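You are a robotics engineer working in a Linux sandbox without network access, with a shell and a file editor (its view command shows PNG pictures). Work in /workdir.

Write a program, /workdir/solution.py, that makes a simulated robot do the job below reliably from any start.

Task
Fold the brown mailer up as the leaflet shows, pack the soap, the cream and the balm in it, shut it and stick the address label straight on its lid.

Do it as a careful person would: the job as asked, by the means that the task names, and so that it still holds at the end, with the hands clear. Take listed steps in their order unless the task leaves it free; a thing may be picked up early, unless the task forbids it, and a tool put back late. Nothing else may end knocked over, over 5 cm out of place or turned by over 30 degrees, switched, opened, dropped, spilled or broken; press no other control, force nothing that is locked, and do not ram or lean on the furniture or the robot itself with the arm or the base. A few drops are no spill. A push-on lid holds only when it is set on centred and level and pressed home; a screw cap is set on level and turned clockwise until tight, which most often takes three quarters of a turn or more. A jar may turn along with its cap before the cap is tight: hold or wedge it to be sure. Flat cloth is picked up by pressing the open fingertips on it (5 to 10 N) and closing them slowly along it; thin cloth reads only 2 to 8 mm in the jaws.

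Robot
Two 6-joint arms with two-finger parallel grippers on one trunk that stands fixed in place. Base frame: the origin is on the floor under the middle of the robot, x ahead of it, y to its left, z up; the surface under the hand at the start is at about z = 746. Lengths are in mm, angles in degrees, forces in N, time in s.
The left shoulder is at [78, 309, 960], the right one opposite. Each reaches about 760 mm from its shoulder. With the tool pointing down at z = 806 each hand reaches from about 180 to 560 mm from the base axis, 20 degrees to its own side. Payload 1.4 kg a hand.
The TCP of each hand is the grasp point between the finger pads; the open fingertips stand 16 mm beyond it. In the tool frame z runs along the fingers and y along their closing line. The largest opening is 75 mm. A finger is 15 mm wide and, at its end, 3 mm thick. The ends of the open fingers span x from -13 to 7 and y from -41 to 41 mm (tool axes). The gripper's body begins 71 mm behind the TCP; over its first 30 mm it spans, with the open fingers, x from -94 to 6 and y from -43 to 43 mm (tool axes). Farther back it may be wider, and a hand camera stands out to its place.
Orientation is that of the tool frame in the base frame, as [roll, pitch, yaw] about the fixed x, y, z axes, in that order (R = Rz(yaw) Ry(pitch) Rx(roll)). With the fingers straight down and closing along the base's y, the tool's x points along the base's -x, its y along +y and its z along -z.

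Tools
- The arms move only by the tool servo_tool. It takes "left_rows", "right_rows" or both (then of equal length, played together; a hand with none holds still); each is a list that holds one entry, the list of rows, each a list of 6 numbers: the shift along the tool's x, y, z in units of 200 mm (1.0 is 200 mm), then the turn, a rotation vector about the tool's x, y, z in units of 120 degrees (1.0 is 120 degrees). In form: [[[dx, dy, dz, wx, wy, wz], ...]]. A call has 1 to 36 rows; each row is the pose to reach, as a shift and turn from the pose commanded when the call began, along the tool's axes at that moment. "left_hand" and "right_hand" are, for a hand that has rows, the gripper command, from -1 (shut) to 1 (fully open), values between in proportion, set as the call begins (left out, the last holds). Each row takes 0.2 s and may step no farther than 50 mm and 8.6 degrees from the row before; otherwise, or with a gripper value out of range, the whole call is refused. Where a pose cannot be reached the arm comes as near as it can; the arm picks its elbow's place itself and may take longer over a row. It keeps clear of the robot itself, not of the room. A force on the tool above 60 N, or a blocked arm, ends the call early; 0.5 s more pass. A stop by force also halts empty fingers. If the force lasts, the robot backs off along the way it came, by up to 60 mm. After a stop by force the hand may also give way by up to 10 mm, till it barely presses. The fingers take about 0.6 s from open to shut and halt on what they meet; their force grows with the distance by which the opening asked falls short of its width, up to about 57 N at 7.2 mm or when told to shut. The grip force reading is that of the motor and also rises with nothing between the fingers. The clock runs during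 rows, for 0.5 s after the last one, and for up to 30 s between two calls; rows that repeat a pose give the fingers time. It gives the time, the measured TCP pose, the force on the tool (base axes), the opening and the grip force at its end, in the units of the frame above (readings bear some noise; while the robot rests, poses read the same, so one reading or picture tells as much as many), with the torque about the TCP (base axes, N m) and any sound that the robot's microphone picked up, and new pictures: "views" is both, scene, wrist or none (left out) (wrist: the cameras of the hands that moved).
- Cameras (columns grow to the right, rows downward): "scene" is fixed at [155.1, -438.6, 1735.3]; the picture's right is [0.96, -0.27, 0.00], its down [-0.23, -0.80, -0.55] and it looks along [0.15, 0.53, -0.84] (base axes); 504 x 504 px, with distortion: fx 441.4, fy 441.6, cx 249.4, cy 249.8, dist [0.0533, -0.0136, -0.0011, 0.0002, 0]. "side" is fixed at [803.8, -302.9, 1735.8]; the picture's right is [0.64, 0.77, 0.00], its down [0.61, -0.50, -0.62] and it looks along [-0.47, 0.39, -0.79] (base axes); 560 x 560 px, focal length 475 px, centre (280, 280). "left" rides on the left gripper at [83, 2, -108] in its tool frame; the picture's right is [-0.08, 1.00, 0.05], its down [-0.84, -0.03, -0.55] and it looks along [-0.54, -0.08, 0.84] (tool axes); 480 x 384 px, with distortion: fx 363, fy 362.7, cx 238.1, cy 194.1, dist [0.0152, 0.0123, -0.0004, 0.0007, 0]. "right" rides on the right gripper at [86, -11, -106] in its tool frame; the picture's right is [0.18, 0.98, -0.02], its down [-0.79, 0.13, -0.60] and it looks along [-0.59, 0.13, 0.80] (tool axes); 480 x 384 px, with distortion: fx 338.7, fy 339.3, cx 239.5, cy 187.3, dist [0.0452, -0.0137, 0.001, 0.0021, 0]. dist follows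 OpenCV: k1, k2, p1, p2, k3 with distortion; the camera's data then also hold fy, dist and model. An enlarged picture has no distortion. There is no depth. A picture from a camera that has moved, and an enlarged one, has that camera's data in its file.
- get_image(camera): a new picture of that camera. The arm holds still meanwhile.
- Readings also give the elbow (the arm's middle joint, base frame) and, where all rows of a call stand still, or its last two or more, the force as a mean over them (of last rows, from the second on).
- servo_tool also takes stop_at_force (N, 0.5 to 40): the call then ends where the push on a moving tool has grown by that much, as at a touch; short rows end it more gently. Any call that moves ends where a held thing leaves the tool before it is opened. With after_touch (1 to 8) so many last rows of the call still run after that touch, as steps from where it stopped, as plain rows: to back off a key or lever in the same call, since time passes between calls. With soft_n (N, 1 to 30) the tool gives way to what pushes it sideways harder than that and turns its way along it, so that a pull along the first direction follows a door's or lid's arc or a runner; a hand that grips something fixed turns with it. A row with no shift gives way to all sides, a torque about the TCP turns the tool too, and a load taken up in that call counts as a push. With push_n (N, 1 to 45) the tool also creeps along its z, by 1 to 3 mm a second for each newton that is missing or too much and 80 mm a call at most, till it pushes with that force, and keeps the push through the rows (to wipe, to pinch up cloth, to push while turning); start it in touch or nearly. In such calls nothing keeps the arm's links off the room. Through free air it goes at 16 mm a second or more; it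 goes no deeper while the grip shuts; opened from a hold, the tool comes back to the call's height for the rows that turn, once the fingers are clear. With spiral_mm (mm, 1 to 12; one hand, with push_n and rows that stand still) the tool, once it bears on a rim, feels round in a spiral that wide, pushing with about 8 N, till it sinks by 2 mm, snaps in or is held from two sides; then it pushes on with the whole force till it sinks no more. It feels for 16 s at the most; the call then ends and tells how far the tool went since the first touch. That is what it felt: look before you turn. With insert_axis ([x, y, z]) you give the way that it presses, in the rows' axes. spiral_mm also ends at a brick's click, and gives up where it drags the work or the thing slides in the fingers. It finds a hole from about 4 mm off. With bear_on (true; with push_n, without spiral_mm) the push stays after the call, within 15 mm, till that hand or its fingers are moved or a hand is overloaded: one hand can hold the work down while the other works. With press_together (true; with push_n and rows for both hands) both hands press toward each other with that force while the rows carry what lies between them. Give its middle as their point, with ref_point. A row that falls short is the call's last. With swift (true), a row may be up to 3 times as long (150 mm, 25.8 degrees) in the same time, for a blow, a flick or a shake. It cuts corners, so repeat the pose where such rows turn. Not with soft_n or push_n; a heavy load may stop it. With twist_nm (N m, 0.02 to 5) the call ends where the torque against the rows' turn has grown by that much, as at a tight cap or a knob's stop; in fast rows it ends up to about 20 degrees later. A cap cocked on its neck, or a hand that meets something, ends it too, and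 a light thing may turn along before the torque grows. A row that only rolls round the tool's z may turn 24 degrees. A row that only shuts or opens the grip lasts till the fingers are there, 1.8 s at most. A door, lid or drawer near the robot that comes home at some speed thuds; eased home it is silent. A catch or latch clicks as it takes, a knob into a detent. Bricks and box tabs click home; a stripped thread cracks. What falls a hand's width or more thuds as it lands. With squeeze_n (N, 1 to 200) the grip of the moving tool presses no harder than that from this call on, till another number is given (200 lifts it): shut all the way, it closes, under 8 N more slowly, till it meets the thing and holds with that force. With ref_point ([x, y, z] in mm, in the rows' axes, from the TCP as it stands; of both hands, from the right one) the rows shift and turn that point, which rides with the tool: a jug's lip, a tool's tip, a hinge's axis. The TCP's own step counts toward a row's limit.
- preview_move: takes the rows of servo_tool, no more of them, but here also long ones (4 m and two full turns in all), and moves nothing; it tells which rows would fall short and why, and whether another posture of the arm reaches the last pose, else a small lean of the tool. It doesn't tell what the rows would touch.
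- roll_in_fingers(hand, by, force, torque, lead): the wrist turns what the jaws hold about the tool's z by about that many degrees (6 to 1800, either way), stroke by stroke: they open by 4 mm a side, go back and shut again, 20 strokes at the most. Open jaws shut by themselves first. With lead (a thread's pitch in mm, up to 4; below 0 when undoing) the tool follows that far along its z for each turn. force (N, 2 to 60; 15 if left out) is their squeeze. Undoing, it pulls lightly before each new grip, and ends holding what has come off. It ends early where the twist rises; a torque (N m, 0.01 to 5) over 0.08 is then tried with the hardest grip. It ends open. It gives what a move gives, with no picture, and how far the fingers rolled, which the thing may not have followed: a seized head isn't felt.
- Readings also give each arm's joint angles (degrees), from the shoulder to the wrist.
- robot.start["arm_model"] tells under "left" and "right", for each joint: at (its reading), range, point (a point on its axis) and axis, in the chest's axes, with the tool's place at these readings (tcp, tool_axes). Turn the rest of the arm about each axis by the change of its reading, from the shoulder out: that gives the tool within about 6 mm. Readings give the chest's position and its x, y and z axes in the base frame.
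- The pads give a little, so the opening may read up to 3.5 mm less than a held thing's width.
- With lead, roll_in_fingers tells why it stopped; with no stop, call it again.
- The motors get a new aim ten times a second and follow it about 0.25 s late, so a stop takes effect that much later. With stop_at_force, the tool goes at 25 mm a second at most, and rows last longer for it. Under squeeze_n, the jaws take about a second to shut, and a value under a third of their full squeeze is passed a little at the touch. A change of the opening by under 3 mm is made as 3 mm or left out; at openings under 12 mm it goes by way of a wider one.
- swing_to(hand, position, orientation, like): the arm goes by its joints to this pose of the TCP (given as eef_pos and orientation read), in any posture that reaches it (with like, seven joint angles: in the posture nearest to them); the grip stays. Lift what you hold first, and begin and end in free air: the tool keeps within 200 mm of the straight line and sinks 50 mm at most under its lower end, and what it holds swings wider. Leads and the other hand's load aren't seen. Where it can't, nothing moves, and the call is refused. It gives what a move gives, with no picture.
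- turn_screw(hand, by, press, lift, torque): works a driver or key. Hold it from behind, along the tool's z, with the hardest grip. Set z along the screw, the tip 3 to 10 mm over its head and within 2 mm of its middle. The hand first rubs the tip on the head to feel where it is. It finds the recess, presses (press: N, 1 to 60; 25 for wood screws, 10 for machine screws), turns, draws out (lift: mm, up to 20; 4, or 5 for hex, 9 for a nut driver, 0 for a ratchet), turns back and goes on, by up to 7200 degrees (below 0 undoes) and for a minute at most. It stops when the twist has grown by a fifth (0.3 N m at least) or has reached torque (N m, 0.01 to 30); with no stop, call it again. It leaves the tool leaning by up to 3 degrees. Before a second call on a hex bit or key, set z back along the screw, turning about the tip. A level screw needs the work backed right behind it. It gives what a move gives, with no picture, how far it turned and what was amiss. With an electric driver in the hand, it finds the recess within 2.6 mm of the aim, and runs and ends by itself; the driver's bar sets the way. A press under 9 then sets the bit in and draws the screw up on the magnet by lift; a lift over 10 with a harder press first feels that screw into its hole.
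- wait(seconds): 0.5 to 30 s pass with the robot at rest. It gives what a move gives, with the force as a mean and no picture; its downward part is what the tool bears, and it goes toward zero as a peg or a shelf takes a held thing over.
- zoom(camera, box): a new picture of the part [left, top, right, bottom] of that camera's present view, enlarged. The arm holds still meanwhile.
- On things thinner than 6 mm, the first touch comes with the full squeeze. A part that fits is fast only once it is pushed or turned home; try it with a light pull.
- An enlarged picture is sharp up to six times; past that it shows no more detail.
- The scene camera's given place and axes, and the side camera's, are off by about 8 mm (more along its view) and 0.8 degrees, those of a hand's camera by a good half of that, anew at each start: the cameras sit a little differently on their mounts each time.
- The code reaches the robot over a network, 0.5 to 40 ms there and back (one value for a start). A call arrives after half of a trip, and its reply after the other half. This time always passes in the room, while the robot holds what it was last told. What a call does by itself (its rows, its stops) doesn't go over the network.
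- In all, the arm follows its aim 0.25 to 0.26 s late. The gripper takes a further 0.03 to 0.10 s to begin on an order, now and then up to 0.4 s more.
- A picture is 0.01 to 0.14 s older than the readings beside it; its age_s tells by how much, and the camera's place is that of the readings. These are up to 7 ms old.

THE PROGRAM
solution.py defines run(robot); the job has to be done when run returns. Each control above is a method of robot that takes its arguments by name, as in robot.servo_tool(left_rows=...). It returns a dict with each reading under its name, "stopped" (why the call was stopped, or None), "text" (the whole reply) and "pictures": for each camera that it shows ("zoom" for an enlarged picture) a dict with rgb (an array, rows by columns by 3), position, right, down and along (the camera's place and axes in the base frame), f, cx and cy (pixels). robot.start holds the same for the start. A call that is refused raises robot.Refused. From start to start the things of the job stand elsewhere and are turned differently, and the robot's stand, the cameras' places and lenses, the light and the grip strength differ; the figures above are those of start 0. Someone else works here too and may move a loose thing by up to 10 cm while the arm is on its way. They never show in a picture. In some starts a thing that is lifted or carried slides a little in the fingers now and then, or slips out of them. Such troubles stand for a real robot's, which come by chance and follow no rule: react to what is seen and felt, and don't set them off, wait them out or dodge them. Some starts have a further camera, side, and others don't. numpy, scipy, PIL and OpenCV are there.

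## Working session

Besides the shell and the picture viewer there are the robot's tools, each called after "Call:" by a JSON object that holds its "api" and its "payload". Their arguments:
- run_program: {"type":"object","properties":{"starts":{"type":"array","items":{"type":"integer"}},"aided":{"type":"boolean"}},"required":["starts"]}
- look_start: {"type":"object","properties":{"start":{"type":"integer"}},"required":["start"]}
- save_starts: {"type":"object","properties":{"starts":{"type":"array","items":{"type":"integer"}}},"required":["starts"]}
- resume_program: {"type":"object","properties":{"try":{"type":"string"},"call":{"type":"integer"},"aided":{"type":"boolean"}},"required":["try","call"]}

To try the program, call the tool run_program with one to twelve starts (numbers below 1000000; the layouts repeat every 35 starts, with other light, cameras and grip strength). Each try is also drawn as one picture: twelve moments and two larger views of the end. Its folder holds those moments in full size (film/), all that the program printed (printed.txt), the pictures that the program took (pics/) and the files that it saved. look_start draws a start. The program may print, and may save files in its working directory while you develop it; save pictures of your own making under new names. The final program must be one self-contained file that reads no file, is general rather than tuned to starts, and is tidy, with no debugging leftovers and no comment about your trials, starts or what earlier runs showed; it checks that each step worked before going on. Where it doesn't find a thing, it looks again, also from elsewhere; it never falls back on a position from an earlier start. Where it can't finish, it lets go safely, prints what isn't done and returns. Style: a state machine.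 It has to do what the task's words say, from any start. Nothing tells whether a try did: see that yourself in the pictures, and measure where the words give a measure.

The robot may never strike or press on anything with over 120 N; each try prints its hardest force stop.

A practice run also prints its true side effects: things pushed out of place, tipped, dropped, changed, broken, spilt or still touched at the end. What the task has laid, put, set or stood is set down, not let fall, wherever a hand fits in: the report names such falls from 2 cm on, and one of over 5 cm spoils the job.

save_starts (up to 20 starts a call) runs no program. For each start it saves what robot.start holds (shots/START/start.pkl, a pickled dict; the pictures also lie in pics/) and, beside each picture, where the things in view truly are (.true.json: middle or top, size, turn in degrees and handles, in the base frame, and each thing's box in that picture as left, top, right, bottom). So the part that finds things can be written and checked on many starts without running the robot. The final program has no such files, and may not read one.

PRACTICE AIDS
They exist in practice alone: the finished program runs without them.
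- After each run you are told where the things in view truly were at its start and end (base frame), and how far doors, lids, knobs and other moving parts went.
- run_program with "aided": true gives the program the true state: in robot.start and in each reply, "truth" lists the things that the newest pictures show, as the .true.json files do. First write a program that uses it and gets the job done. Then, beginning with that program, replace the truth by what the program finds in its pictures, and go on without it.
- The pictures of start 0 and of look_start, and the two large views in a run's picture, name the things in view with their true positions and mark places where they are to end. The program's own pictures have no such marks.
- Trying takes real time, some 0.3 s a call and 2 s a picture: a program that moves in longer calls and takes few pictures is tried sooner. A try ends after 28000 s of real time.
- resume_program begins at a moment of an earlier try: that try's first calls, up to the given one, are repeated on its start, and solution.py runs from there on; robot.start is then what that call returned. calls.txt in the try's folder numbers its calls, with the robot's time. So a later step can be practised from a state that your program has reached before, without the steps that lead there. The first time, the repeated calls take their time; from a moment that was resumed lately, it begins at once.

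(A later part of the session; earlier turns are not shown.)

Call:
{"api": "run_program", "payload": {"starts": [117,140,143,160,162,168], "aided": true}}

```text
start 117: the program ran to its end; ended at 234 s after 183 calls; force stops 0; side effects: order cream broken; order balm broken; picture: runs/077_start117/film.png
truly, at the start (base frame, mm): brown mailer middle [456.0, -34.0, 748.0], turned -69.0 degrees; soap middle [529.0, 409.0, 762.0], turned 45.0 degrees; brown mailer inside top [459.0, -32.0, 749.0], turned -69.0 degrees; cream middle [531.0, 306.0, 761.0], turned 13.0 degrees; balm middle [562.0, 228.0, 762.0], turned 23.0 degrees; address label middle [506.0, -427.0, 822.0], turned -80.0 degrees; brown mailer front wall middle [374.0, -65.0, 748.0], turned to 0.0 degrees (shut 90.0, open 0.0); brown mailer right front ear middle [417.0, -176.0, 748.0], turned to -0.0 degrees (shut 90.0, open 0.0); brown mailer left front ear middle [332.0, 48.0, 748.0], turned to -0.0 degrees (shut 90.0, open 0.0); brown mailer right outer wall middle [501.0, -155.0, 748.0], turned to -0.0 degrees (shut 90.0, open 0.0); brown mailer right wall top middle [514.0, -188.0, 748.0], turned to 0.0 degrees (shut 90.0, open 0.0); brown mailer left outer wall middle [410.0, 88.0, 748.0], turned to -0.0 degrees (shut 90.0, open 0.0); brown mailer right inner wall middle [526.0, -220.0, 748.0], turned to 0.0 degrees (shut 90.0, open 0.0); brown mailer back wall middle [538.0, -3.0, 748.0], turned to -0.0 degrees (shut 90.0, open 0.0); brown mailer left wall top middle [397.0, 121.0, 748.0], turned to 0.0 degrees (shut 90.0, open 0.0); brown mailer right back ear middle [579.0, -115.0, 748.0], turned to 0.0 degrees (shut 90.0, open 0.0)
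truly, at the end (base frame, mm): brown mailer middle [456.0, -34.0, 748.0], turned -69.0 degrees; soap middle [565.0, 406.0, 762.0], turned 46.0 degrees; brown mailer inside top [459.0, -32.0, 749.0], turned -69.0 degrees; cream middle [534.0, 303.0, 761.0], turned 13.0 degrees; balm middle [561.0, 229.0, 762.0], turned 24.0 degrees; address label middle [506.0, -427.0, 822.0], turned -80.0 degrees; order board middle [555.0, 323.0, 749.0], turned 10.0 degrees; brown mailer left lid wing middle [580.0, 131.0, 748.0], turned to 0.0 degrees (shut 90.0, open 0.0); brown mailer left inner wall middle [385.0, 153.0, 748.0], turned to 0.0 degrees (shut 90.0, open 0.0); brown mailer left back ear middle [494.0, 109.0, 748.0], turned to 0.0 degrees (shut 90.0, open 0.0); brown mailer left wall top middle [397.0, 121.0, 748.0], turned to 0.0 degrees (shut 90.0, open 0.0); brown mailer left outer wall middle [410.0, 88.0, 748.0], turned to -0.0 degrees (shut 90.0, open 0.0); label feeder middle [532.0, -423.0, 784.0], turned -80.0 degrees; teal t-shirt middle [445.0, -668.0, 783.0], its own corners (two of the hem, then the upper outer ends) [[446.0, -747.0, 748.0], [434.0, -674.0, 748.0], [537.0, -617.0, 747.0], [364.0, -723.0, 747.0]], the middle of its top edge [456.0, -584.0, 751.0], 19% lying open; brown mailer right front ear middle [417.0, -176.0, 748.0], turned to -0.0 degrees (shut 90.0, open 0.0); brown mailer tuck flap middle [696.0, 57.0, 748.0], turned to -0.0 degrees (shut 90.0, open 0.0)
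truly, parts that move: brown mailer front wall turns from 90 (shut) to 0 (open) degrees: 0 at the start, 0 to 0 on the way, 0 at the end; brown mailer right front ear turns from 90 (shut) to 0 (open) degrees: -0 at the start, -0 to -0 on the way, -0 at the end; brown mailer left front ear turns from 90 (shut) to 0 (open) degrees: -0 at the start, -0 to -0 on the way, -0 at the end; brown mailer right outer wall turns from 90 (shut) to 0 (open) degrees: -0 at the start, -0 to -0 on the way, -0 at the end; brown mailer right wall top turns from 90 (shut) to 0 (open) degrees: 0 at the start, 0 to 0 on the way, 0 at the end; brown mailer left outer wall turns from 90 (shut) to 0 (open) degrees: -0 at the start, -0 to -0 on the way, -0 at the end; brown mailer right inner wall turns from 90 (shut) to 0 (open) degrees: 0 at the start, 0 to 0 on the way, 0 at the end; brown mailer back wall turns from 90 (shut) to 0 (open) degrees: -0 at the start, -0 to -0 on the way, -0 at the end

start 140: the program ran to its end; ended at 256 s after 193 calls; force stops 0; side effects: order cream broken; order balm broken; picture: runs/077_start140/film.png
truly, at the start (base frame, mm): brown mailer middle [387.0, 97.0, 747.0], turned -80.0 degrees; soap middle [457.0, 540.0, 761.0], turned -94.0 degrees; brown mailer inside top [391.0, 98.0, 748.0], turned -80.0 degrees; cream middle [343.0, 519.0, 761.0], turned -121.0 degrees; balm middle [268.0, 531.0, 761.0], turned -90.0 degrees; address label middle [344.0, -276.0, 821.0], turned -88.0 degrees; label feeder middle [370.0, -275.0, 783.0], turned -88.0 degrees; brown mailer left inner wall middle [351.0, 293.0, 747.0], turned to 0.0 degrees (shut 90.0, open 0.0); brown mailer left wall top middle [357.0, 260.0, 747.0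], turned to 0.0 degrees (shut 90.0, open 0.0); teal t-shirt middle [353.0, -516.0, 782.0], its own corners (two of the hem, then the upper outer ends) [[357.0, -595.0, 747.0], [341.0, -522.0, 747.0], [442.0, -460.0, 747.0], [274.0, -575.0, 747.0]], the middle of its top edge [360.0, -431.0, 750.0], 19% lying open; brown mailer left outer wall middle [364.0, 225.0, 747.0], turned to -0.0 degrees (shut 90.0, open 0.0); brown mailer left front ear middle [280.0, 200.0, 747.0], turned to -0.0 degrees (shut 90.0, open 0.0); brown mailer left back ear middle [451.0, 231.0, 747.0], turned to 0.0 degrees (shut 90.0, open 0.0); order board middle [351.0, 542.0, 749.0], turned -92.0 degrees; washcloth middle [559.0, -463.0, 767.0], its own corners [[551.0, -512.0, 748.0], [616.0, -420.0, 748.0], [523.0, -445.0, 785.0], [470.0, -539.0, 748.0]], 28% lying open; brown mailer left lid wing middle [539.0, 237.0, 747.0], turned to 0.0 degrees (shut 90.0, open 0.0)
truly, at the end (base frame, mm): brown mailer middle [387.0, 97.0, 747.0], turned -80.0 degrees; soap middle [453.0, 540.0, 761.0], turned -93.0 degrees; brown mailer inside top [391.0, 98.0, 748.0], turned -80.0 degrees; cream middle [342.0, 521.0, 761.0], turned -121.0 degrees; balm middle [265.0, 534.0, 761.0], turned -91.0 degrees; address label middle [344.0, -276.0, 821.0], turned -88.0 degrees; order board middle [351.0, 542.0, 749.0], turned -92.0 degrees; teal t-shirt middle [353.0, -516.0, 782.0], its own corners (two of the hem, then the upper outer ends) [[357.0, -595.0, 747.0], [341.0, -522.0, 747.0], [442.0, -460.0, 747.0], [274.0, -575.0, 747.0]], the middle of its top edge [360.0, -431.0, 750.0], 19% lying open; brown mailer left inner wall middle [351.0, 293.0, 747.0], turned to 0.0 degrees (shut 90.0, open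 0.0); label feeder middle [370.0, -275.0, 783.0], turned -88.0 degrees; brown mailer left wall top middle [357.0, 260.0, 747.0], turned to 0.0 degrees (shut 90.0, open 0.0); brown mailer left back ear middle [451.0, 231.0, 747.0], turned to 0.0 degrees (shut 90.0, open 0.0); brown mailer left lid wing middle [539.0, 237.0, 747.0], turned to 0.0 degrees (shut 90.0, open 0.0); brown mailer left outer wall middle [364.0, 225.0, 747.0], turned to -0.0 degrees (shut 90.0, open 0.0); washcloth middle [559.0, -463.0, 767.0], its own corners [[551.0, -512.0, 748.0], [616.0, -420.0, 748.0], [523.0, -445.0, 785.0], [470.0, -539.0, 748.0]], 28% lying open; brown mailer left front ear middle [280.0, 200.0, 747.0], turned to -0.0 degrees (shut 90.0, open 0.0)
truly, parts that move: brown mailer left inner wall turns from 90 (shut) to 0 (open) degrees: 0 at the start, 0 to 0 on the way, 0 at the end; brown mailer left wall top turns from 90 (shut) to 0 (open) degrees: 0 at the start, 0 to 0 on the way, 0 at the end; brown mailer left outer wall turns from 90 (shut) to 0 (open) degrees: -0 at the start, -0 to -0 on the way, -0 at the end; brown mailer left front ear turns from 90 (shut) to 0 (open) degrees: -0 at the start, -0 to -0 on the way, -0 at the end; brown mailer left back ear turns from 90 (shut) to 0 (open) degrees: 0 at the start, 0 to 0 on the way, 0 at the end; brown mailer left lid wing turns from 90 (shut) to 0 (open) degrees: 0 at the start, 0 to 0 on the way, 0 at the end; brown mailer right inner wall turns from 90 (shut) to 0 (open) degrees: 0 at the start, 0 to 0 on the way, 0 at the end; brown mailer right outer wall turns from 90 (shut) to 0 (open) degrees: -0 at the start, -0 to -0 on the way, -0 at the end

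start 143: the program ran to its end; ended at 324 s after 258 calls; force stops 0; side effects: none; picture: runs/077_start143/film.png
truly, at the start (base frame, mm): brown mailer middle [370.0, 119.0, 749.0], turned -74.0 degrees; soap middle [392.0, 554.0, 762.0], turned -123.0 degrees; brown mailer inside top [374.0, 120.0, 750.0], turned -74.0 degrees; cream middle [493.0, 547.0, 762.0], turned 41.0 degrees; balm middle [569.0, 532.0, 762.0], turned -106.0 degrees; address label middle [410.0, -227.0, 823.0], turned -120.0 degrees; label feeder middle [432.0, -240.0, 785.0], turned -120.0 degrees; teal t-shirt middle [400.0, -487.0, 784.0], its own corners (two of the hem, then the upper outer ends) [[401.0, -566.0, 749.0], [388.0, -493.0, 749.0], [491.0, -435.0, 749.0], [319.0, -543.0, 749.0]], the middle of its top edge [410.0, -403.0, 752.0], 19% lying open; brown mailer left inner wall middle [315.0, 310.0, 749.0], turned to 0.0 degrees (shut 90.0, open 0.0); brown mailer left wall top middle [325.0, 277.0, 749.0], turned to 0.0 degrees (shut 90.0, open 0.0); brown mailer left outer wall middle [334.0, 244.0, 749.0], turned to -0.0 degrees (shut 90.0, open 0.0); brown mailer left back ear middle [420.0, 258.0, 749.0], turned to 0.0 degrees (shut 90.0, open 0.0); brown mailer left front ear middle [254.0, 210.0, 749.0], turned to -0.0 degrees (shut 90.0, open 0.0); order board middle [497.0, 534.0, 750.0], turned 73.0 degrees; brown mailer left lid wing middle [508.0, 273.0, 749.0], turned to 0.0 degrees (shut 90.0, open 0.0); brown mailer right inner wall middle [424.0, -73.0, 749.0], turned to 0.0 degrees (shut 90.0, open 0.0)
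truly, at the end (base frame, mm): brown mailer middle [370.0, 119.0, 749.0], turned -74.0 degrees; soap middle [419.0, 563.0, 762.0], turned -123.0 degrees; brown mailer inside top [374.0, 120.0, 750.0], turned -74.0 degrees; cream middle [494.0, 547.0, 762.0], turned 46.0 degrees; balm middle [595.0, 538.0, 762.0], turned -104.0 degrees; address label middle [410.0, -227.0, 823.0], turned -120.0 degrees; order board middle [499.0, 535.0, 750.0], turned 73.0 degrees; left drawer of the table middle [449.0, 411.0, 653.0], slid to 0.0 (shut 0.0, open 310.0); teal t-shirt middle [400.0, -487.0, 784.0], its own corners (two of the hem, then the upper outer ends) [[401.0, -566.0, 749.0], [388.0, -493.0, 749.0], [491.0, -435.0, 749.0], [319.0, -543.0, 749.0]], the middle of its top edge [410.0, -403.0, 752.0], 19% lying open; brown mailer left inner wall middle [315.0, 310.0, 749.0], turned to 0.0 degrees (shut 90.0, open 0.0); brown mailer left wall top middle [325.0, 277.0, 749.0], turned to 0.0 degrees (shut 90.0, open 0.0); brown mailer left back ear middle [420.0, 258.0, 749.0], turned to 0.0 degrees (shut 90.0, open 0.0); brown mailer left lid wing middle [508.0, 273.0, 749.0], turned to 0.0 degrees (shut 90.0, open 0.0); label feeder middle [432.0, -240.0, 785.0], turned -120.0 degrees; brown mailer left outer wall middle [334.0, 244.0, 749.0], turned to -0.0 degrees (shut 90.0, open 0.0); brown mailer left front ear middle [254.0, 210.0, 749.0], turned to -0.0 degrees (shut 90.0, open 0.0)
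truly, parts that move: brown mailer left inner wall turns from 90 (shut) to 0 (open) degrees: 0 at the start, 0 to 0 on the way, 0 at the end; brown mailer left wall top turns from 90 (shut) to 0 (open) degrees: 0 at the start, 0 to 0 on the way, 0 at the end; brown mailer left outer wall turns from 90 (shut) to 0 (open) degrees: -0 at the start, -0 to -0 on the way, -0 at the end; brown mailer left back ear turns from 90 (shut) to 0 (open) degrees: 0 at the start, 0 to 0 on the way, 0 at the end; brown mailer left front ear turns from 90 (shut) to 0 (open) degrees: -0 at the start, -0 to -0 on the way, -0 at the end; brown mailer left lid wing turns from 90 (shut) to 0 (open) degrees: 0 at the start, 0 to 0 on the way, 0 at the end; brown mailer right inner wall turns from 90 (shut) to 0 (open) degrees: 0 at the start, 0 to 0 on the way, 0 at the end; left drawer of the table slides from 0 (shut) to 310 (open) mm: 0 at the start, 0 to 0 on the way, 0 at the end

start 160: the program ran to its end; ended at 327 s after 261 calls; force stops 0; side effects: none; picture: runs/077_start160/film.png
truly, at the start (base frame, mm): brown mailer middle [331.0, 84.0, 757.0], turned -127.0 degrees; soap middle [469.0, 439.0, 770.0], turned -121.0 degrees; brown mailer inside top [334.0, 82.0, 759.0], turned -127.0 degrees; cream middle [494.0, 528.0, 770.0], turned 170.0 degrees; balm middle [528.0, 571.0, 771.0], turned -15.0 degrees; address label middle [313.0, -273.0, 831.0], turned -101.0 degrees; brown mailer right outer wall middle [254.0, -20.0, 757.0], turned to -0.0 degrees (shut 90.0, open 0.0); brown mailer right front ear middle [190.0, 39.0, 757.0], turned to -0.0 degrees (shut 90.0, open 0.0); brown mailer right wall top middle [233.0, -48.0, 757.0],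 turned to 0.0 degrees (shut 90.0, open 0.0); brown mailer front wall middle [261.0, 136.0, 757.0], turned to 0.0 degrees (shut 90.0, open 0.0); brown mailer right back ear middle [329.0, -64.0, 757.0], turned to 0.0 degrees (shut 90.0, open 0.0); brown mailer right inner wall middle [213.0, -76.0, 757.0], turned to 0.0 degrees (shut 90.0, open 0.0); brown mailer back wall middle [402.0, 32.0, 757.0], turned to -0.0 degrees (shut 90.0, open 0.0); brown mailer right lid wing middle [406.0, -109.0, 757.0], turned to 0.0 degrees (shut 90.0, open 0.0); brown mailer lid middle [471.0, -20.0, 757.0], turned to -0.0 degrees (shut 90.0, open 0.0); brown mailer left outer wall middle [408.0, 189.0, 757.0], turned to -0.0 degrees (shut 90.0, open 0.0)
truly, at the end (base frame, mm): brown mailer middle [331.0, 84.0, 757.0], turned -127.0 degrees; soap middle [529.0, 464.0, 770.0], turned -122.0 degrees; brown mailer inside top [334.0, 82.0, 759.0], turned -127.0 degrees; cream middle [505.0, 532.0, 770.0], turned 172.0 degrees; balm middle [531.0, 571.0, 771.0], turned -15.0 degrees; address label middle [313.0, -273.0, 831.0], turned -101.0 degrees; order board middle [518.0, 517.0, 759.0], turned 164.0 degrees; left drawer of the table middle [437.0, 373.0, 661.0], slid to 0.0 (shut 0.0, open 310.0); teal t-shirt middle [284.0, -513.0, 793.0], its own corners (two of the hem, then the upper outer ends) [[277.0, -592.0, 758.0], [272.0, -518.0, 757.0], [381.0, -472.0, 757.0], [197.0, -559.0, 757.0]], the middle of its top edge [304.0, -431.0, 761.0], 19% lying open; brown mailer left inner wall middle [450.0, 244.0, 757.0], turned to 0.0 degrees (shut 90.0, open 0.0); brown mailer left wall top middle [429.0, 217.0, 757.0], turned to 0.0 degrees (shut 90.0, open 0.0); brown mailer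 left front ear middle [333.0, 232.0, 757.0], turned to -0.0 degrees (shut 90.0, open 0.0); label feeder middle [339.0, -278.0, 793.0], turned -101.0 degrees; brown mailer left outer wall middle [408.0, 189.0, 757.0], turned to -0.0 degrees (shut 90.0, open 0.0); brown mailer left back ear middle [472.0, 129.0, 757.0], turned to 0.0 degrees (shut 90.0, open 0.0); washcloth middle [496.0, -493.0, 778.0], its own corners [[480.0, -540.0, 759.0], [559.0, -459.0, 759.0], [463.0, -469.0, 795.0], [397.0, -554.0, 759.0]], 28% lying open
truly, parts that move: brown mailer right outer wall turns from 90 (shut) to 0 (open) degrees: -0 at the start, -0 to -0 on the way, -0 at the end; brown mailer right front ear turns from 90 (shut) to 0 (open) degrees: -0 at the start, -0 to -0 on the way, -0 at the end; brown mailer right wall top turns from 90 (shut) to 0 (open) degrees: 0 at the start, 0 to 0 on the way, 0 at the end; brown mailer front wall turns from 90 (shut) to 0 (open) degrees: 0 at the start, 0 to 0 on the way, 0 at the end; brown mailer right back ear turns from 90 (shut) to 0 (open) degrees: 0 at the start, 0 to 0 on the way, 0 at the end; brown mailer right inner wall turns from 90 (shut) to 0 (open) degrees: 0 at the start, 0 to 0 on the way, 0 at the end; brown mailer back wall turns from 90 (shut) to 0 (open) degrees: -0 at the start, -0 to -0 on the way, -0 at the end; brown mailer right lid wing turns from 90 (shut) to 0 (open) degrees: 0 at the start, 0 to 0 on the way, 0 at the end

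start 162: the program ran to its end; ended at 330 s after 274 calls; force stops 0; side effects: none; picture: runs/077_start162/film.png
truly, at the start (base frame, mm): brown mailer middle [307.0, 145.0, 753.0], turned -85.0 degrees; soap middle [463.0, 547.0, 767.0], turned -66.0 degrees; brown mailer inside top [311.0, 145.0, 755.0], turned -85.0 degrees; cream middle [391.0, 556.0, 766.0], turned -60.0 degrees; balm middle [290.0, 540.0, 766.0], turned 140.0 degrees; address label middle [404.0, -263.0, 827.0], turned -83.0 degrees; brown mailer right front ear middle [230.0, 18.0, 753.0], turned to -0.0 degrees (shut 90.0, open 0.0); brown mailer right outer wall middle [317.0, 15.0, 753.0], turned to -0.0 degrees (shut 90.0, open 0.0); brown mailer right wall top middle [320.0, -19.0, 753.0], turned to 0.0 degrees (shut 90.0, open 0.0); brown mailer left inner wall middle [291.0, 343.0, 753.0], turned to 0.0 degrees (shut 90.0, open 0.0); brown mailer right inner wall middle [323.0, -54.0, 753.0], turned to 0.0 degrees (shut 90.0, open 0.0); brown mailer front wall middle [219.0, 138.0, 753.0], turned to -0.0 degrees (shut 90.0, open 0.0); brown mailer left wall top middle [294.0, 309.0, 753.0], turned to 0.0 degrees (shut 90.0, open 0.0); brown mailer right back ear middle [403.0, 32.0, 753.0], turned to 0.0 degrees (shut 90.0, open 0.0); order board middle [376.0, 549.0, 755.0], turned -98.0 degrees; brown mailer left outer wall middle [296.0, 275.0, 753.0], turned to -0.0 degrees (shut 90.0, open 0.0)
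truly, at the end (base frame, mm): brown mailer middle [307.0, 145.0, 753.0], turned -85.0 degrees; soap middle [467.0, 552.0, 767.0], turned -66.0 degrees; brown mailer inside top [311.0, 145.0, 755.0], turned -85.0 degrees; cream middle [399.0, 567.0, 766.0], turned -75.0 degrees; balm middle [299.0, 547.0, 769.0], turned 141.0 degrees; address label middle [404.0, -263.0, 827.0], turned -83.0 degrees; order board middle [382.0, 553.0, 755.0], turned -98.0 degrees; left drawer of the table middle [349.0, 414.0, 657.0], slid to 45.2 (shut 0.0, open 310.0); teal t-shirt middle [400.0, -482.0, 789.0], its own corners (two of the hem, then the upper outer ends) [[406.0, -561.0, 753.0], [389.0, -489.0, 753.0], [488.0, -424.0, 753.0], [322.0, -542.0, 753.0]], the middle of its top edge [405.0, -397.0, 757.0], 19% lying open; brown mailer left inner wall middle [291.0, 343.0, 753.0], turned to 0.0 degrees (shut 90.0, open 0.0); brown mailer left lid wing middle [472.0, 269.0, 753.0], turned to 0.0 degrees (shut 90.0, open 0.0); brown mailer left back ear middle [384.0, 271.0, 753.0], turned to 0.0 degrees (shut 90.0, open 0.0); brown mailer left wall top middle [294.0, 309.0, 753.0], turned to 0.0 degrees (shut 90.0, open 0.0); label feeder middle [430.0, -259.0, 789.0], turned -83.0 degrees; brown mailer left outer wall middle [296.0, 275.0, 753.0], turned to -0.0 degrees (shut 90.0, open 0.0); brown mailer left front ear middle [211.0, 258.0, 753.0], turned to -0.0 degrees (shut 90.0, open 0.0)
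truly, parts that move: brown mailer right front ear turns from 90 (shut) to 0 (open) degrees: -0 at the start, -0 to -0 on the way, -0 at the end; brown mailer right outer wall turns from 90 (shut) to 0 (open) degrees: -0 at the start, -0 to -0 on the way, -0 at the end; brown mailer right wall top turns from 90 (shut) to 0 (open) degrees: 0 at the start, 0 to 0 on the way, 0 at the end; brown mailer left inner wall turns from 90 (shut) to 0 (open) degrees: 0 at the start, 0 to 0 on the way, 0 at the end; brown mailer right inner wall turns from 90 (shut) to 0 (open) degrees: 0 at the start, 0 to 0 on the way, 0 at the end; brown mailer front wall turns from 90 (shut) to 0 (open) degrees: -0 at the start, -0 to -0 on the way, -0 at the end; brown mailer left wall top turns from 90 (shut) to 0 (open) degrees: 0 at the start, 0 to 0 on the way, 0 at the end; brown mailer right back ear turns from 90 (shut) to 0 (open) degrees: 0 at the start, 0 to 0 on the way, 0 at the end

start 168: the program ran to its end; ended at 306 s after 242 calls; force stops 0; side effects: order balm broken; picture: runs/077_start168/film.png
truly, at the start (base frame, mm): brown mailer middle [464.0, 63.0, 748.0], turned -107.0 degrees; soap middle [465.0, 480.0, 761.0], turned -60.0 degrees; brown mailer inside top [468.0, 62.0, 749.0], turned -107.0 degrees; cream middle [482.0, 564.0, 761.0], turned 116.0 degrees; balm middle [537.0, 580.0, 760.0], turned 93.0 degrees; address label middle [467.0, -269.0, 821.0], turned -47.0 degrees; teal t-shirt middle [431.0, -494.0, 783.0], its own corners (two of the hem, then the upper outer ends) [[434.0, -573.0, 748.0], [420.0, -500.0, 747.0], [522.0, -440.0, 747.0], [351.0, -551.0, 747.0]], the middle of its top edge [440.0, -409.0, 751.0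], 19% lying open; label feeder middle [486.0, -252.0, 784.0], turned -47.0 degrees; brown mailer left front ear middle [417.0, 203.0, 748.0], turned to -0.0 degrees (shut 90.0, open 0.0); brown mailer front wall middle [380.0, 89.0, 748.0], turned to 0.0 degrees (shut 90.0, open 0.0); brown mailer right inner wall middle [405.0, -127.0, 748.0], turned to 0.0 degrees (shut 90.0, open 0.0); brown mailer left outer wall middle [503.0, 187.0, 748.0], turned to -0.0 degrees (shut 90.0, open 0.0); brown mailer left wall top middle [513.0, 220.0, 748.0], turned to 0.0 degrees (shut 90.0, open 0.0); brown mailer left inner wall middle [523.0, 253.0, 748.0], turned to 0.0 degrees (shut 90.0, open 0.0); brown mailer right wall top middle [415.0, -95.0, 748.0], turned to 0.0 degrees (shut 90.0, open 0.0); right drawer of the table middle [461.0, -195.0, 651.0], slid to 32.1 (shut 0.0, open 310.0)
truly, at the end (base frame, mm): brown mailer middle [464.0, 63.0, 748.0], turned -107.0 degrees; soap middle [462.0, 477.0, 761.0], turned -61.0 degrees; brown mailer inside top [468.0, 62.0, 749.0], turned -107.0 degrees; cream middle [472.0, 560.0, 761.0], turned 114.0 degrees; balm middle [534.0, 581.0, 760.0], turned 93.0 degrees; address label middle [467.0, -269.0, 821.0], turned -47.0 degrees; order board middle [500.0, 546.0, 749.0], turned 143.0 degrees; left drawer of the table middle [463.0, 405.0, 651.0], slid to 0.0 (shut 0.0, open 310.0); brown mailer left inner wall middle [523.0, 253.0, 748.0], turned to 0.0 degrees (shut 90.0, open 0.0); teal t-shirt middle [431.0, -494.0, 783.0], its own corners (two of the hem, then the upper outer ends) [[434.0, -573.0, 748.0], [420.0, -500.0, 747.0], [522.0, -440.0, 747.0], [351.0, -551.0, 747.0]], the middle of its top edge [440.0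, -409.0, 751.0], 19% lying open; brown mailer left wall top middle [513.0, 220.0, 748.0], turned to 0.0 degrees (shut 90.0, open 0.0); brown mailer left front ear middle [417.0, 203.0, 748.0], turned to -0.0 degrees (shut 90.0, open 0.0); brown mailer left outer wall middle [503.0, 187.0, 748.0], turned to -0.0 degrees (shut 90.0, open 0.0); brown mailer left back ear middle [582.0, 152.0, 748.0], turned to 0.0 degrees (shut 90.0, open 0.0); label feeder middle [486.0, -252.0, 784.0], turned -47.0 degrees; brown mailer front wall middle [380.0, 89.0, 748.0], turned to 0.0 degrees (shut 90.0, open 0.0)
truly, parts that move: brown mailer left front ear turns from 90 (shut) to 0 (open) degrees: -0 at the start, -0 to -0 on the way, -0 at the end; brown mailer front wall turns from 90 (shut) to 0 (open) degrees: 0 at the start, 0 to 0 on the way, 0 at the end; brown mailer right inner wall turns from 90 (shut) to 0 (open) degrees: 0 at the start, 0 to 0 on the way, 0 at the end; brown mailer left outer wall turns from 90 (shut) to 0 (open) degrees: -0 at the start, -0 to -0 on the way, -0 at the end; brown mailer left wall top turns from 90 (shut) to 0 (open) degrees: 0 at the start, 0 to 0 on the way, 0 at the end; brown mailer left inner wall turns from 90 (shut) to 0 (open) degrees: 0 at the start, 0 to 0 on the way, 0 at the end; brown mailer right wall top turns from 90 (shut) to 0 (open) degrees: 0 at the start, 0 to 0 on the way, 0 at the end; right drawer of the table slides from 0 (shut) to 310 (open) mm: 32.1 at the start, 32.1 to 32.1 on the way, 32.1 at the end
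```

```bash
cd /workdir; for s in 117 140 143 160 162 168; do echo == $s; grep "^\[[0-9]* [0-9]*s\] \(cream\|balm\|soap\|look\|wall\|FAIL\)\|Error\|Failure" runs/077_start$s/notes.txt | sed 's/^\[[0-9]* [0-9]*s\] //' | cut -c1-330; done
```

```text
== 117
look [-0.  0. -0.] 99%/3     2s
cream [102.0, 31.0, 17.0] (open 0.4) 31.5:0.0 31.1:0.4(up0 t0 0.4) 30.8:-0.4 30.4:-0.5crack
balm [73.0, 23.0, 18.0] (open 0.4) 24.0:-0.2 23.6:0.2 23.3:-0.3 22.9:0.2 22.6:-1.0 22.2:0.4(up0 t0 0.4) 21.9:0.0 21.5:0.3(up25 t0 0.3) 21.2:0.6 20.8:1.0 20.5:-1.5crack
soap [76.0, 45.0, 18.0] (open -0.0) 44.3:0.6(up0 t0 0.6) 44.0:-0.1 43.6:0.3(up0 t0 0.3) 43.3:-0.5 42.9:-0.1 42.6:0.2 42.2:0.5(up0 t0 -0.4) 41.9:-0.2 41.5:0.2 41.2:0.5(up0 t0 0.5) 40.8:-0.3 40.5:0.0 40.1:0.4(up0 t0 0.4) 39.8:-0.4 39.4:-0.1 39.1:0.2 38.7:-0.5 38.4:-0.2 38.0:0.2 37.7:-0.5 37.3:-0.1 37.0:0.2
wall 238 cpu 15
== 140
look [ 0.2  0.2 -0. ] 98%/3     1s
cream [94.0, 29.0, 18.0] (open 0.4) 29.5:-0.1 29.1:0.3(up0 t0 0.3) 28.8:-0.3 28.4:0.4(up26 t0 0.4) 28.1:0.2 27.7:-0.3 27.4:-0.3crack
balm [71.0, 22.0, 19.0] (open -0.1) 23.3:0.4(up0 t0 0.4) 22.9:0.1 22.6:0.4(up0 t0 0.4) 22.2:0.1 21.9:0.6(up0 t0 0.4) 21.5:0.6(up26 t0 0.6) 21.2:0.7 20.8:0.1crack
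soap [77.0, 45.0, 19.0] (open -0.3) 44.9:0.2 44.5:0.1 44.2:0.4(up22 t0 0.4) 43.8:0.8 43.5:1.1 43.1:1.5 42.8:1.8 42.4:2.0 42.1:2.3 41.7:2.7 41.4:3.0 41.0:3.4 40.7:3.7 40.3:3.9 40.0:4.2 39.6:4.6 39.3:4.9 38.9:5.3 38.6:5.3 38.2:5.7 37.9:6.0 37.5:6.4
wall 260 cpu 15
== 143
look [ 0.1 -0.2 -0. ] 93%/3     2s
cream [102.0, 31.0, 18.0] (open -0.2) 30.5:-0.8 30.2:1.7(up22 t0 1.7) 29.8:2.1 29.5:2.4 29.1:2.8 28.8:2.8 28.4:3.2 28.1:3.5 27.7:3.9 27.4:4.2 27.0:4.6 26.7:4.9 26.3:5.3 26.0:5.3 25.6:5.7 25.3:6.0 24.9:6.4 24.6:6.5 24.2:6.9 23.9:7.2 23.5:7.6 23.2:7.6
balm [75.0, 24.0, 18.0] (open 0.3) 24.3:-0.3 23.9:0.1 23.6:0.4(up0 t0 0.4) 23.2:3.0(up0 t0 -0.0) 22.9:1.1(up0 t0 0.6) 22.5:2.9(up0 t0 -0.1) 22.2:2.9(up0 t0 0.5) 21.8:3.3(up0 t0 0.1) 21.5:0.4(up0 t0 0.4) 21.1:-0.3 20.8:0.0 20.4:0.1 20.1:0.4(up0 t0 0.4) 19.7:-0.3 19.4:0.0 19.0:0.4(up0 t0 0.4) 18.7:-0.3 18.3:0.1 18.0:0.1 17.6:-0.3 
soap [82.0, 48.0, 17.0] (open 0.0) 47.8:0.5(up0 t0 0.5) 47.4:-0.2 47.1:-0.1 46.7:0.3(up0 t0 0.3) 46.4:0.3(up0 t0 -0.5) 46.0:-0.4 45.7:-0.1 45.3:0.1 45.0:0.4(up0 t0 0.4) 44.6:0.5(up0 t0 0.5) 44.3:-0.3 43.9:-0.2 43.6:0.1 43.2:-0.5 42.9:-0.2 42.5:0.2 42.2:0.5(up0 t0 0.5) 41.8:-0.5 41.5:-0.2 41.1:0.2 40.8:-0.6 40.4:-0.2
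wall 339 cpu 15
== 160
look [-0.3  0.  -0. ] 91%/3     2s
cream [104.0, 32.0, 18.0] (open -0.2) 31.7:0.5(up0 t0 0.5) 31.4:-0.4 31.0:0.2 30.7:-0.5 30.3:-0.1 30.0:0.2 29.6:-0.5 29.3:-0.2 28.9:0.2 28.6:-0.4 28.2:-0.0 27.9:0.3(up0 t0 0.3) 27.5:0.3(up0 t0 0.3) 27.2:-0.3 26.8:-0.2 26.5:0.1 26.1:0.3(up0 t0 0.3) 25.8:-0.5 25.4:-0.3 25.1:-0.1 24.7:0.1 24.4:0.2
balm [71.0, 22.0, 19.0] (open -0.2) 23.3:0.4(up0 t0 0.4) 22.9:-0.3 22.6:0.0 22.2:0.4(up0 t0 0.4) 21.9:0.2 21.5:0.6(up23 t0 0.6) 21.2:0.9 20.8:1.1 20.5:1.1 20.1:1.5 19.8:1.8 19.4:2.0 19.1:2.2 18.7:2.6 18.4:2.7 18.0:3.1 17.7:3.4 17.3:3.8 17.0:4.1 16.6:4.4 16.3:4.7 15.9:5.1
soap [83.0, 48.0, 17.0] (open -0.3) 48.3:0.3(up0 t0 0.3) 48.0:0.3(up0 t0 0.3) 47.6:0.4(up0 t0 0.6) 47.3:-0.6 46.9:-0.2 46.6:0.0 46.2:0.4(up0 t0 0.4) 45.9:0.3(up0 t0 0.3) 45.5:-0.4 45.2:-0.1 44.8:0.2 44.5:-0.7 44.1:-0.3 43.8:0.0 43.4:0.3(up0 t0 0.3) 43.1:-0.4 42.7:-0.0 42.4:0.3(up0 t0 0.3) 42.0:-0.2 41.7:0.1 41.3:0.5(up0 t0 0.5) 
wall 337 cpu 15
== 162
look [-0.1  0.3  0. ] 97%/3     2s
cream [96.0, 29.0, 17.0] (open -0.1) 28.9:0.5(up0 t0 0.5) 28.6:0.0 28.2:0.4(up0 t0 0.4) 27.9:0.1 27.5:0.5(up0 t0 0.4) 27.2:2.9(up0 t0 0.4) 26.8:-0.2 26.5:0.1 26.1:0.5(up0 t0 0.5) 25.8:0.0 25.4:1.1(up0 t0 0.5) 25.1:-0.5 24.7:-0.1 24.4:0.2 24.0:0.5(up0 t0 -0.3) 23.7:-0.5 23.3:-0.1 23.0:0.0 22.6:0.2 22.3:0.4(up0 t0 0.4) 21.9:-0.3 2
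balm [73.0, 23.0, 17.0] (open -0.2) 23.9:0.3(up0 t0 0.3) 23.6:-0.4 23.2:-0.0 22.9:0.3(up0 t0 0.3) 22.5:-0.1 22.2:0.3(up0 t0 0.2) 21.8:-0.2 21.5:0.1 21.1:-0.4 20.8:0.1 20.4:0.5(up0 t0 0.5) 20.1:-0.1 19.7:0.5(up0 t0 0.5) 19.4:0.6(up0 t0 -0.2) 19.0:1.3(up0 t0 0.3) 18.7:0.3(up0 t0 -0.2) 18.3:2.4(up0 t0 -0.0) 18.0:2.7(up0 t0 0.3) 17.
soap [82.0, 48.0, 19.0] (open 1.2) 48.1:-0.2 47.8:0.1 47.4:0.5(up11 t0 -0.5) 47.1:0.8(up23 t0 0.8) 46.7:1.0 46.4:1.3 46.0:1.7 45.7:2.0 45.3:2.3 45.0:2.6 44.6:2.9 44.3:3.2 43.9:3.6 43.6:3.9 43.2:4.3 42.9:4.6 42.5:5.0 42.2:5.3 41.8:5.7 41.5:5.8 41.1:6.2 40.8:6.5
wall 364 cpu 15
== 168
look [ 0.4 -0.2 -0. ] 99%/3     2s
cream [91.0, 28.0, 19.0] (open -0.1) 26.6:0.1 26.3:0.4(up0 t0 0.4) 25.9:-0.5 25.6:-0.2 25.2:0.2 24.9:-0.3 24.5:0.1 24.2:0.4(up0 t0 0.4) 23.8:-0.3 23.5:0.0 23.1:0.4(up0 t0 0.4) 22.8:-0.4 22.4:-0.0 22.1:0.3(up0 t0 0.3) 21.7:-0.1 21.4:0.2 21.0:-0.5 20.7:-0.2 20.3:0.2 20.0:-0.6 19.6:-0.2 19.3:0.1
balm [71.0, 22.0, 17.0] (open 0.1) 22.3:-0.2 21.9:0.2 21.6:0.3(up28 t0 0.3) 21.2:0.7 20.9:1.0 20.5:1.4 20.2:1.4 19.8:1.8 19.5:2.1 19.1:2.2 18.8:2.5 18.4:2.9 18.1:3.0 17.7:3.4 17.4:2.0 17.0:2.4 16.7:2.5 16.3:2.9 16.0:3.2 15.6:2.8crack
soap [78.0, 46.0, 18.0] (open -0.2) 45.3:0.3(up24 t0 0.3) 45.0:0.6 44.6:1.0 44.3:1.3 43.9:1.5 43.6:1.8 43.2:2.2 42.9:2.5 42.5:2.9 42.2:2.9 41.8:3.3 41.5:3.6 41.1:4.0 40.8:4.3 40.4:4.7 40.1:5.0 39.7:5.4 39.4:5.4 39.0:5.8 38.7:6.1 38.3:6.5 38.0:6.8
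wall 308 cpu 15
```

```bash
cd /workdir; cat > exp/squeeze2.py <<'E'
def main(robot):
    job=revive(Job,robot); arm=job.arms['left']; plain=job.rig.grip
    job.state_survey(); checkpoint(job,'surveyed')
    class Stop_(Exception): pass
    def R():
        s='%.1f%s'%(arm.opening,job.rig.heard); job.rig.heard=''; return s
    def grip(hand,width,rows=3,**o):
        if o.get('squeeze_n')!=GENTLE: return plain(hand,width,rows,**o)
        w0=arm.opening; out=[]; home=arm.goal
        z0=(thing(DEV['nm']) or {}).get('centre',[0,0,0])[2]; out.append('z%.1f'%(arm.tip[2]-6))
        for f in (1,2,3):
            t0=DEV['clock']; plain(hand,0,1,squeeze_n=f); out.append('f%d %.1fs '%(f,DEV['clock']-t0)+R()); plain(hand,0,5); out.append(R())
            job.rig.line(hand,[shifted(home,7*EZ)]*2,60); t=thing(DEV['nm'])
            out.append('up%.0f'%(t['centre'][2]-z0 if t else -1)); job.rig.line(hand,[home],60); plain(hand,DEV['w']+6,2)
        for i in range(12):
            plain(hand,DEV['w']+4+0.3*i,2); plain(hand,0,3,squeeze_n=2); out.append(R())
        for f in (3,4,5,6,7,8,10,12,15,20,30,50):
            plain(hand,0,3,squeeze_n=f); out.append('%d:'%f+R())
            if 'crack' in out[-1]: break
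        note(DEV['nm'],(thing(DEV['nm']) or {}).get('size'),*out)
        plain(hand,w0,3,squeeze_n=200); job.lift_off(hand,50); raise Stop_()
    job.rig.grip=grip
    for name in ('cream','balm'):
        job.find_cartons([name],job.around(job.obstacles[name],260))
        DEV['w']=2*job.obstacles[name].half[1]
        DEV['nm']=next((t['name'] for t in DEV['truth'] or [] if name in t['name']),name)
        try: job.pick(name)
        except Stop_: pass
E
tools/bm squeeze2 "" 31 2 | cut -c1-200
```

```text
[125 154s] !! {'sound': 'click, click'}
[127 157s] wall 1 cpu 2
```

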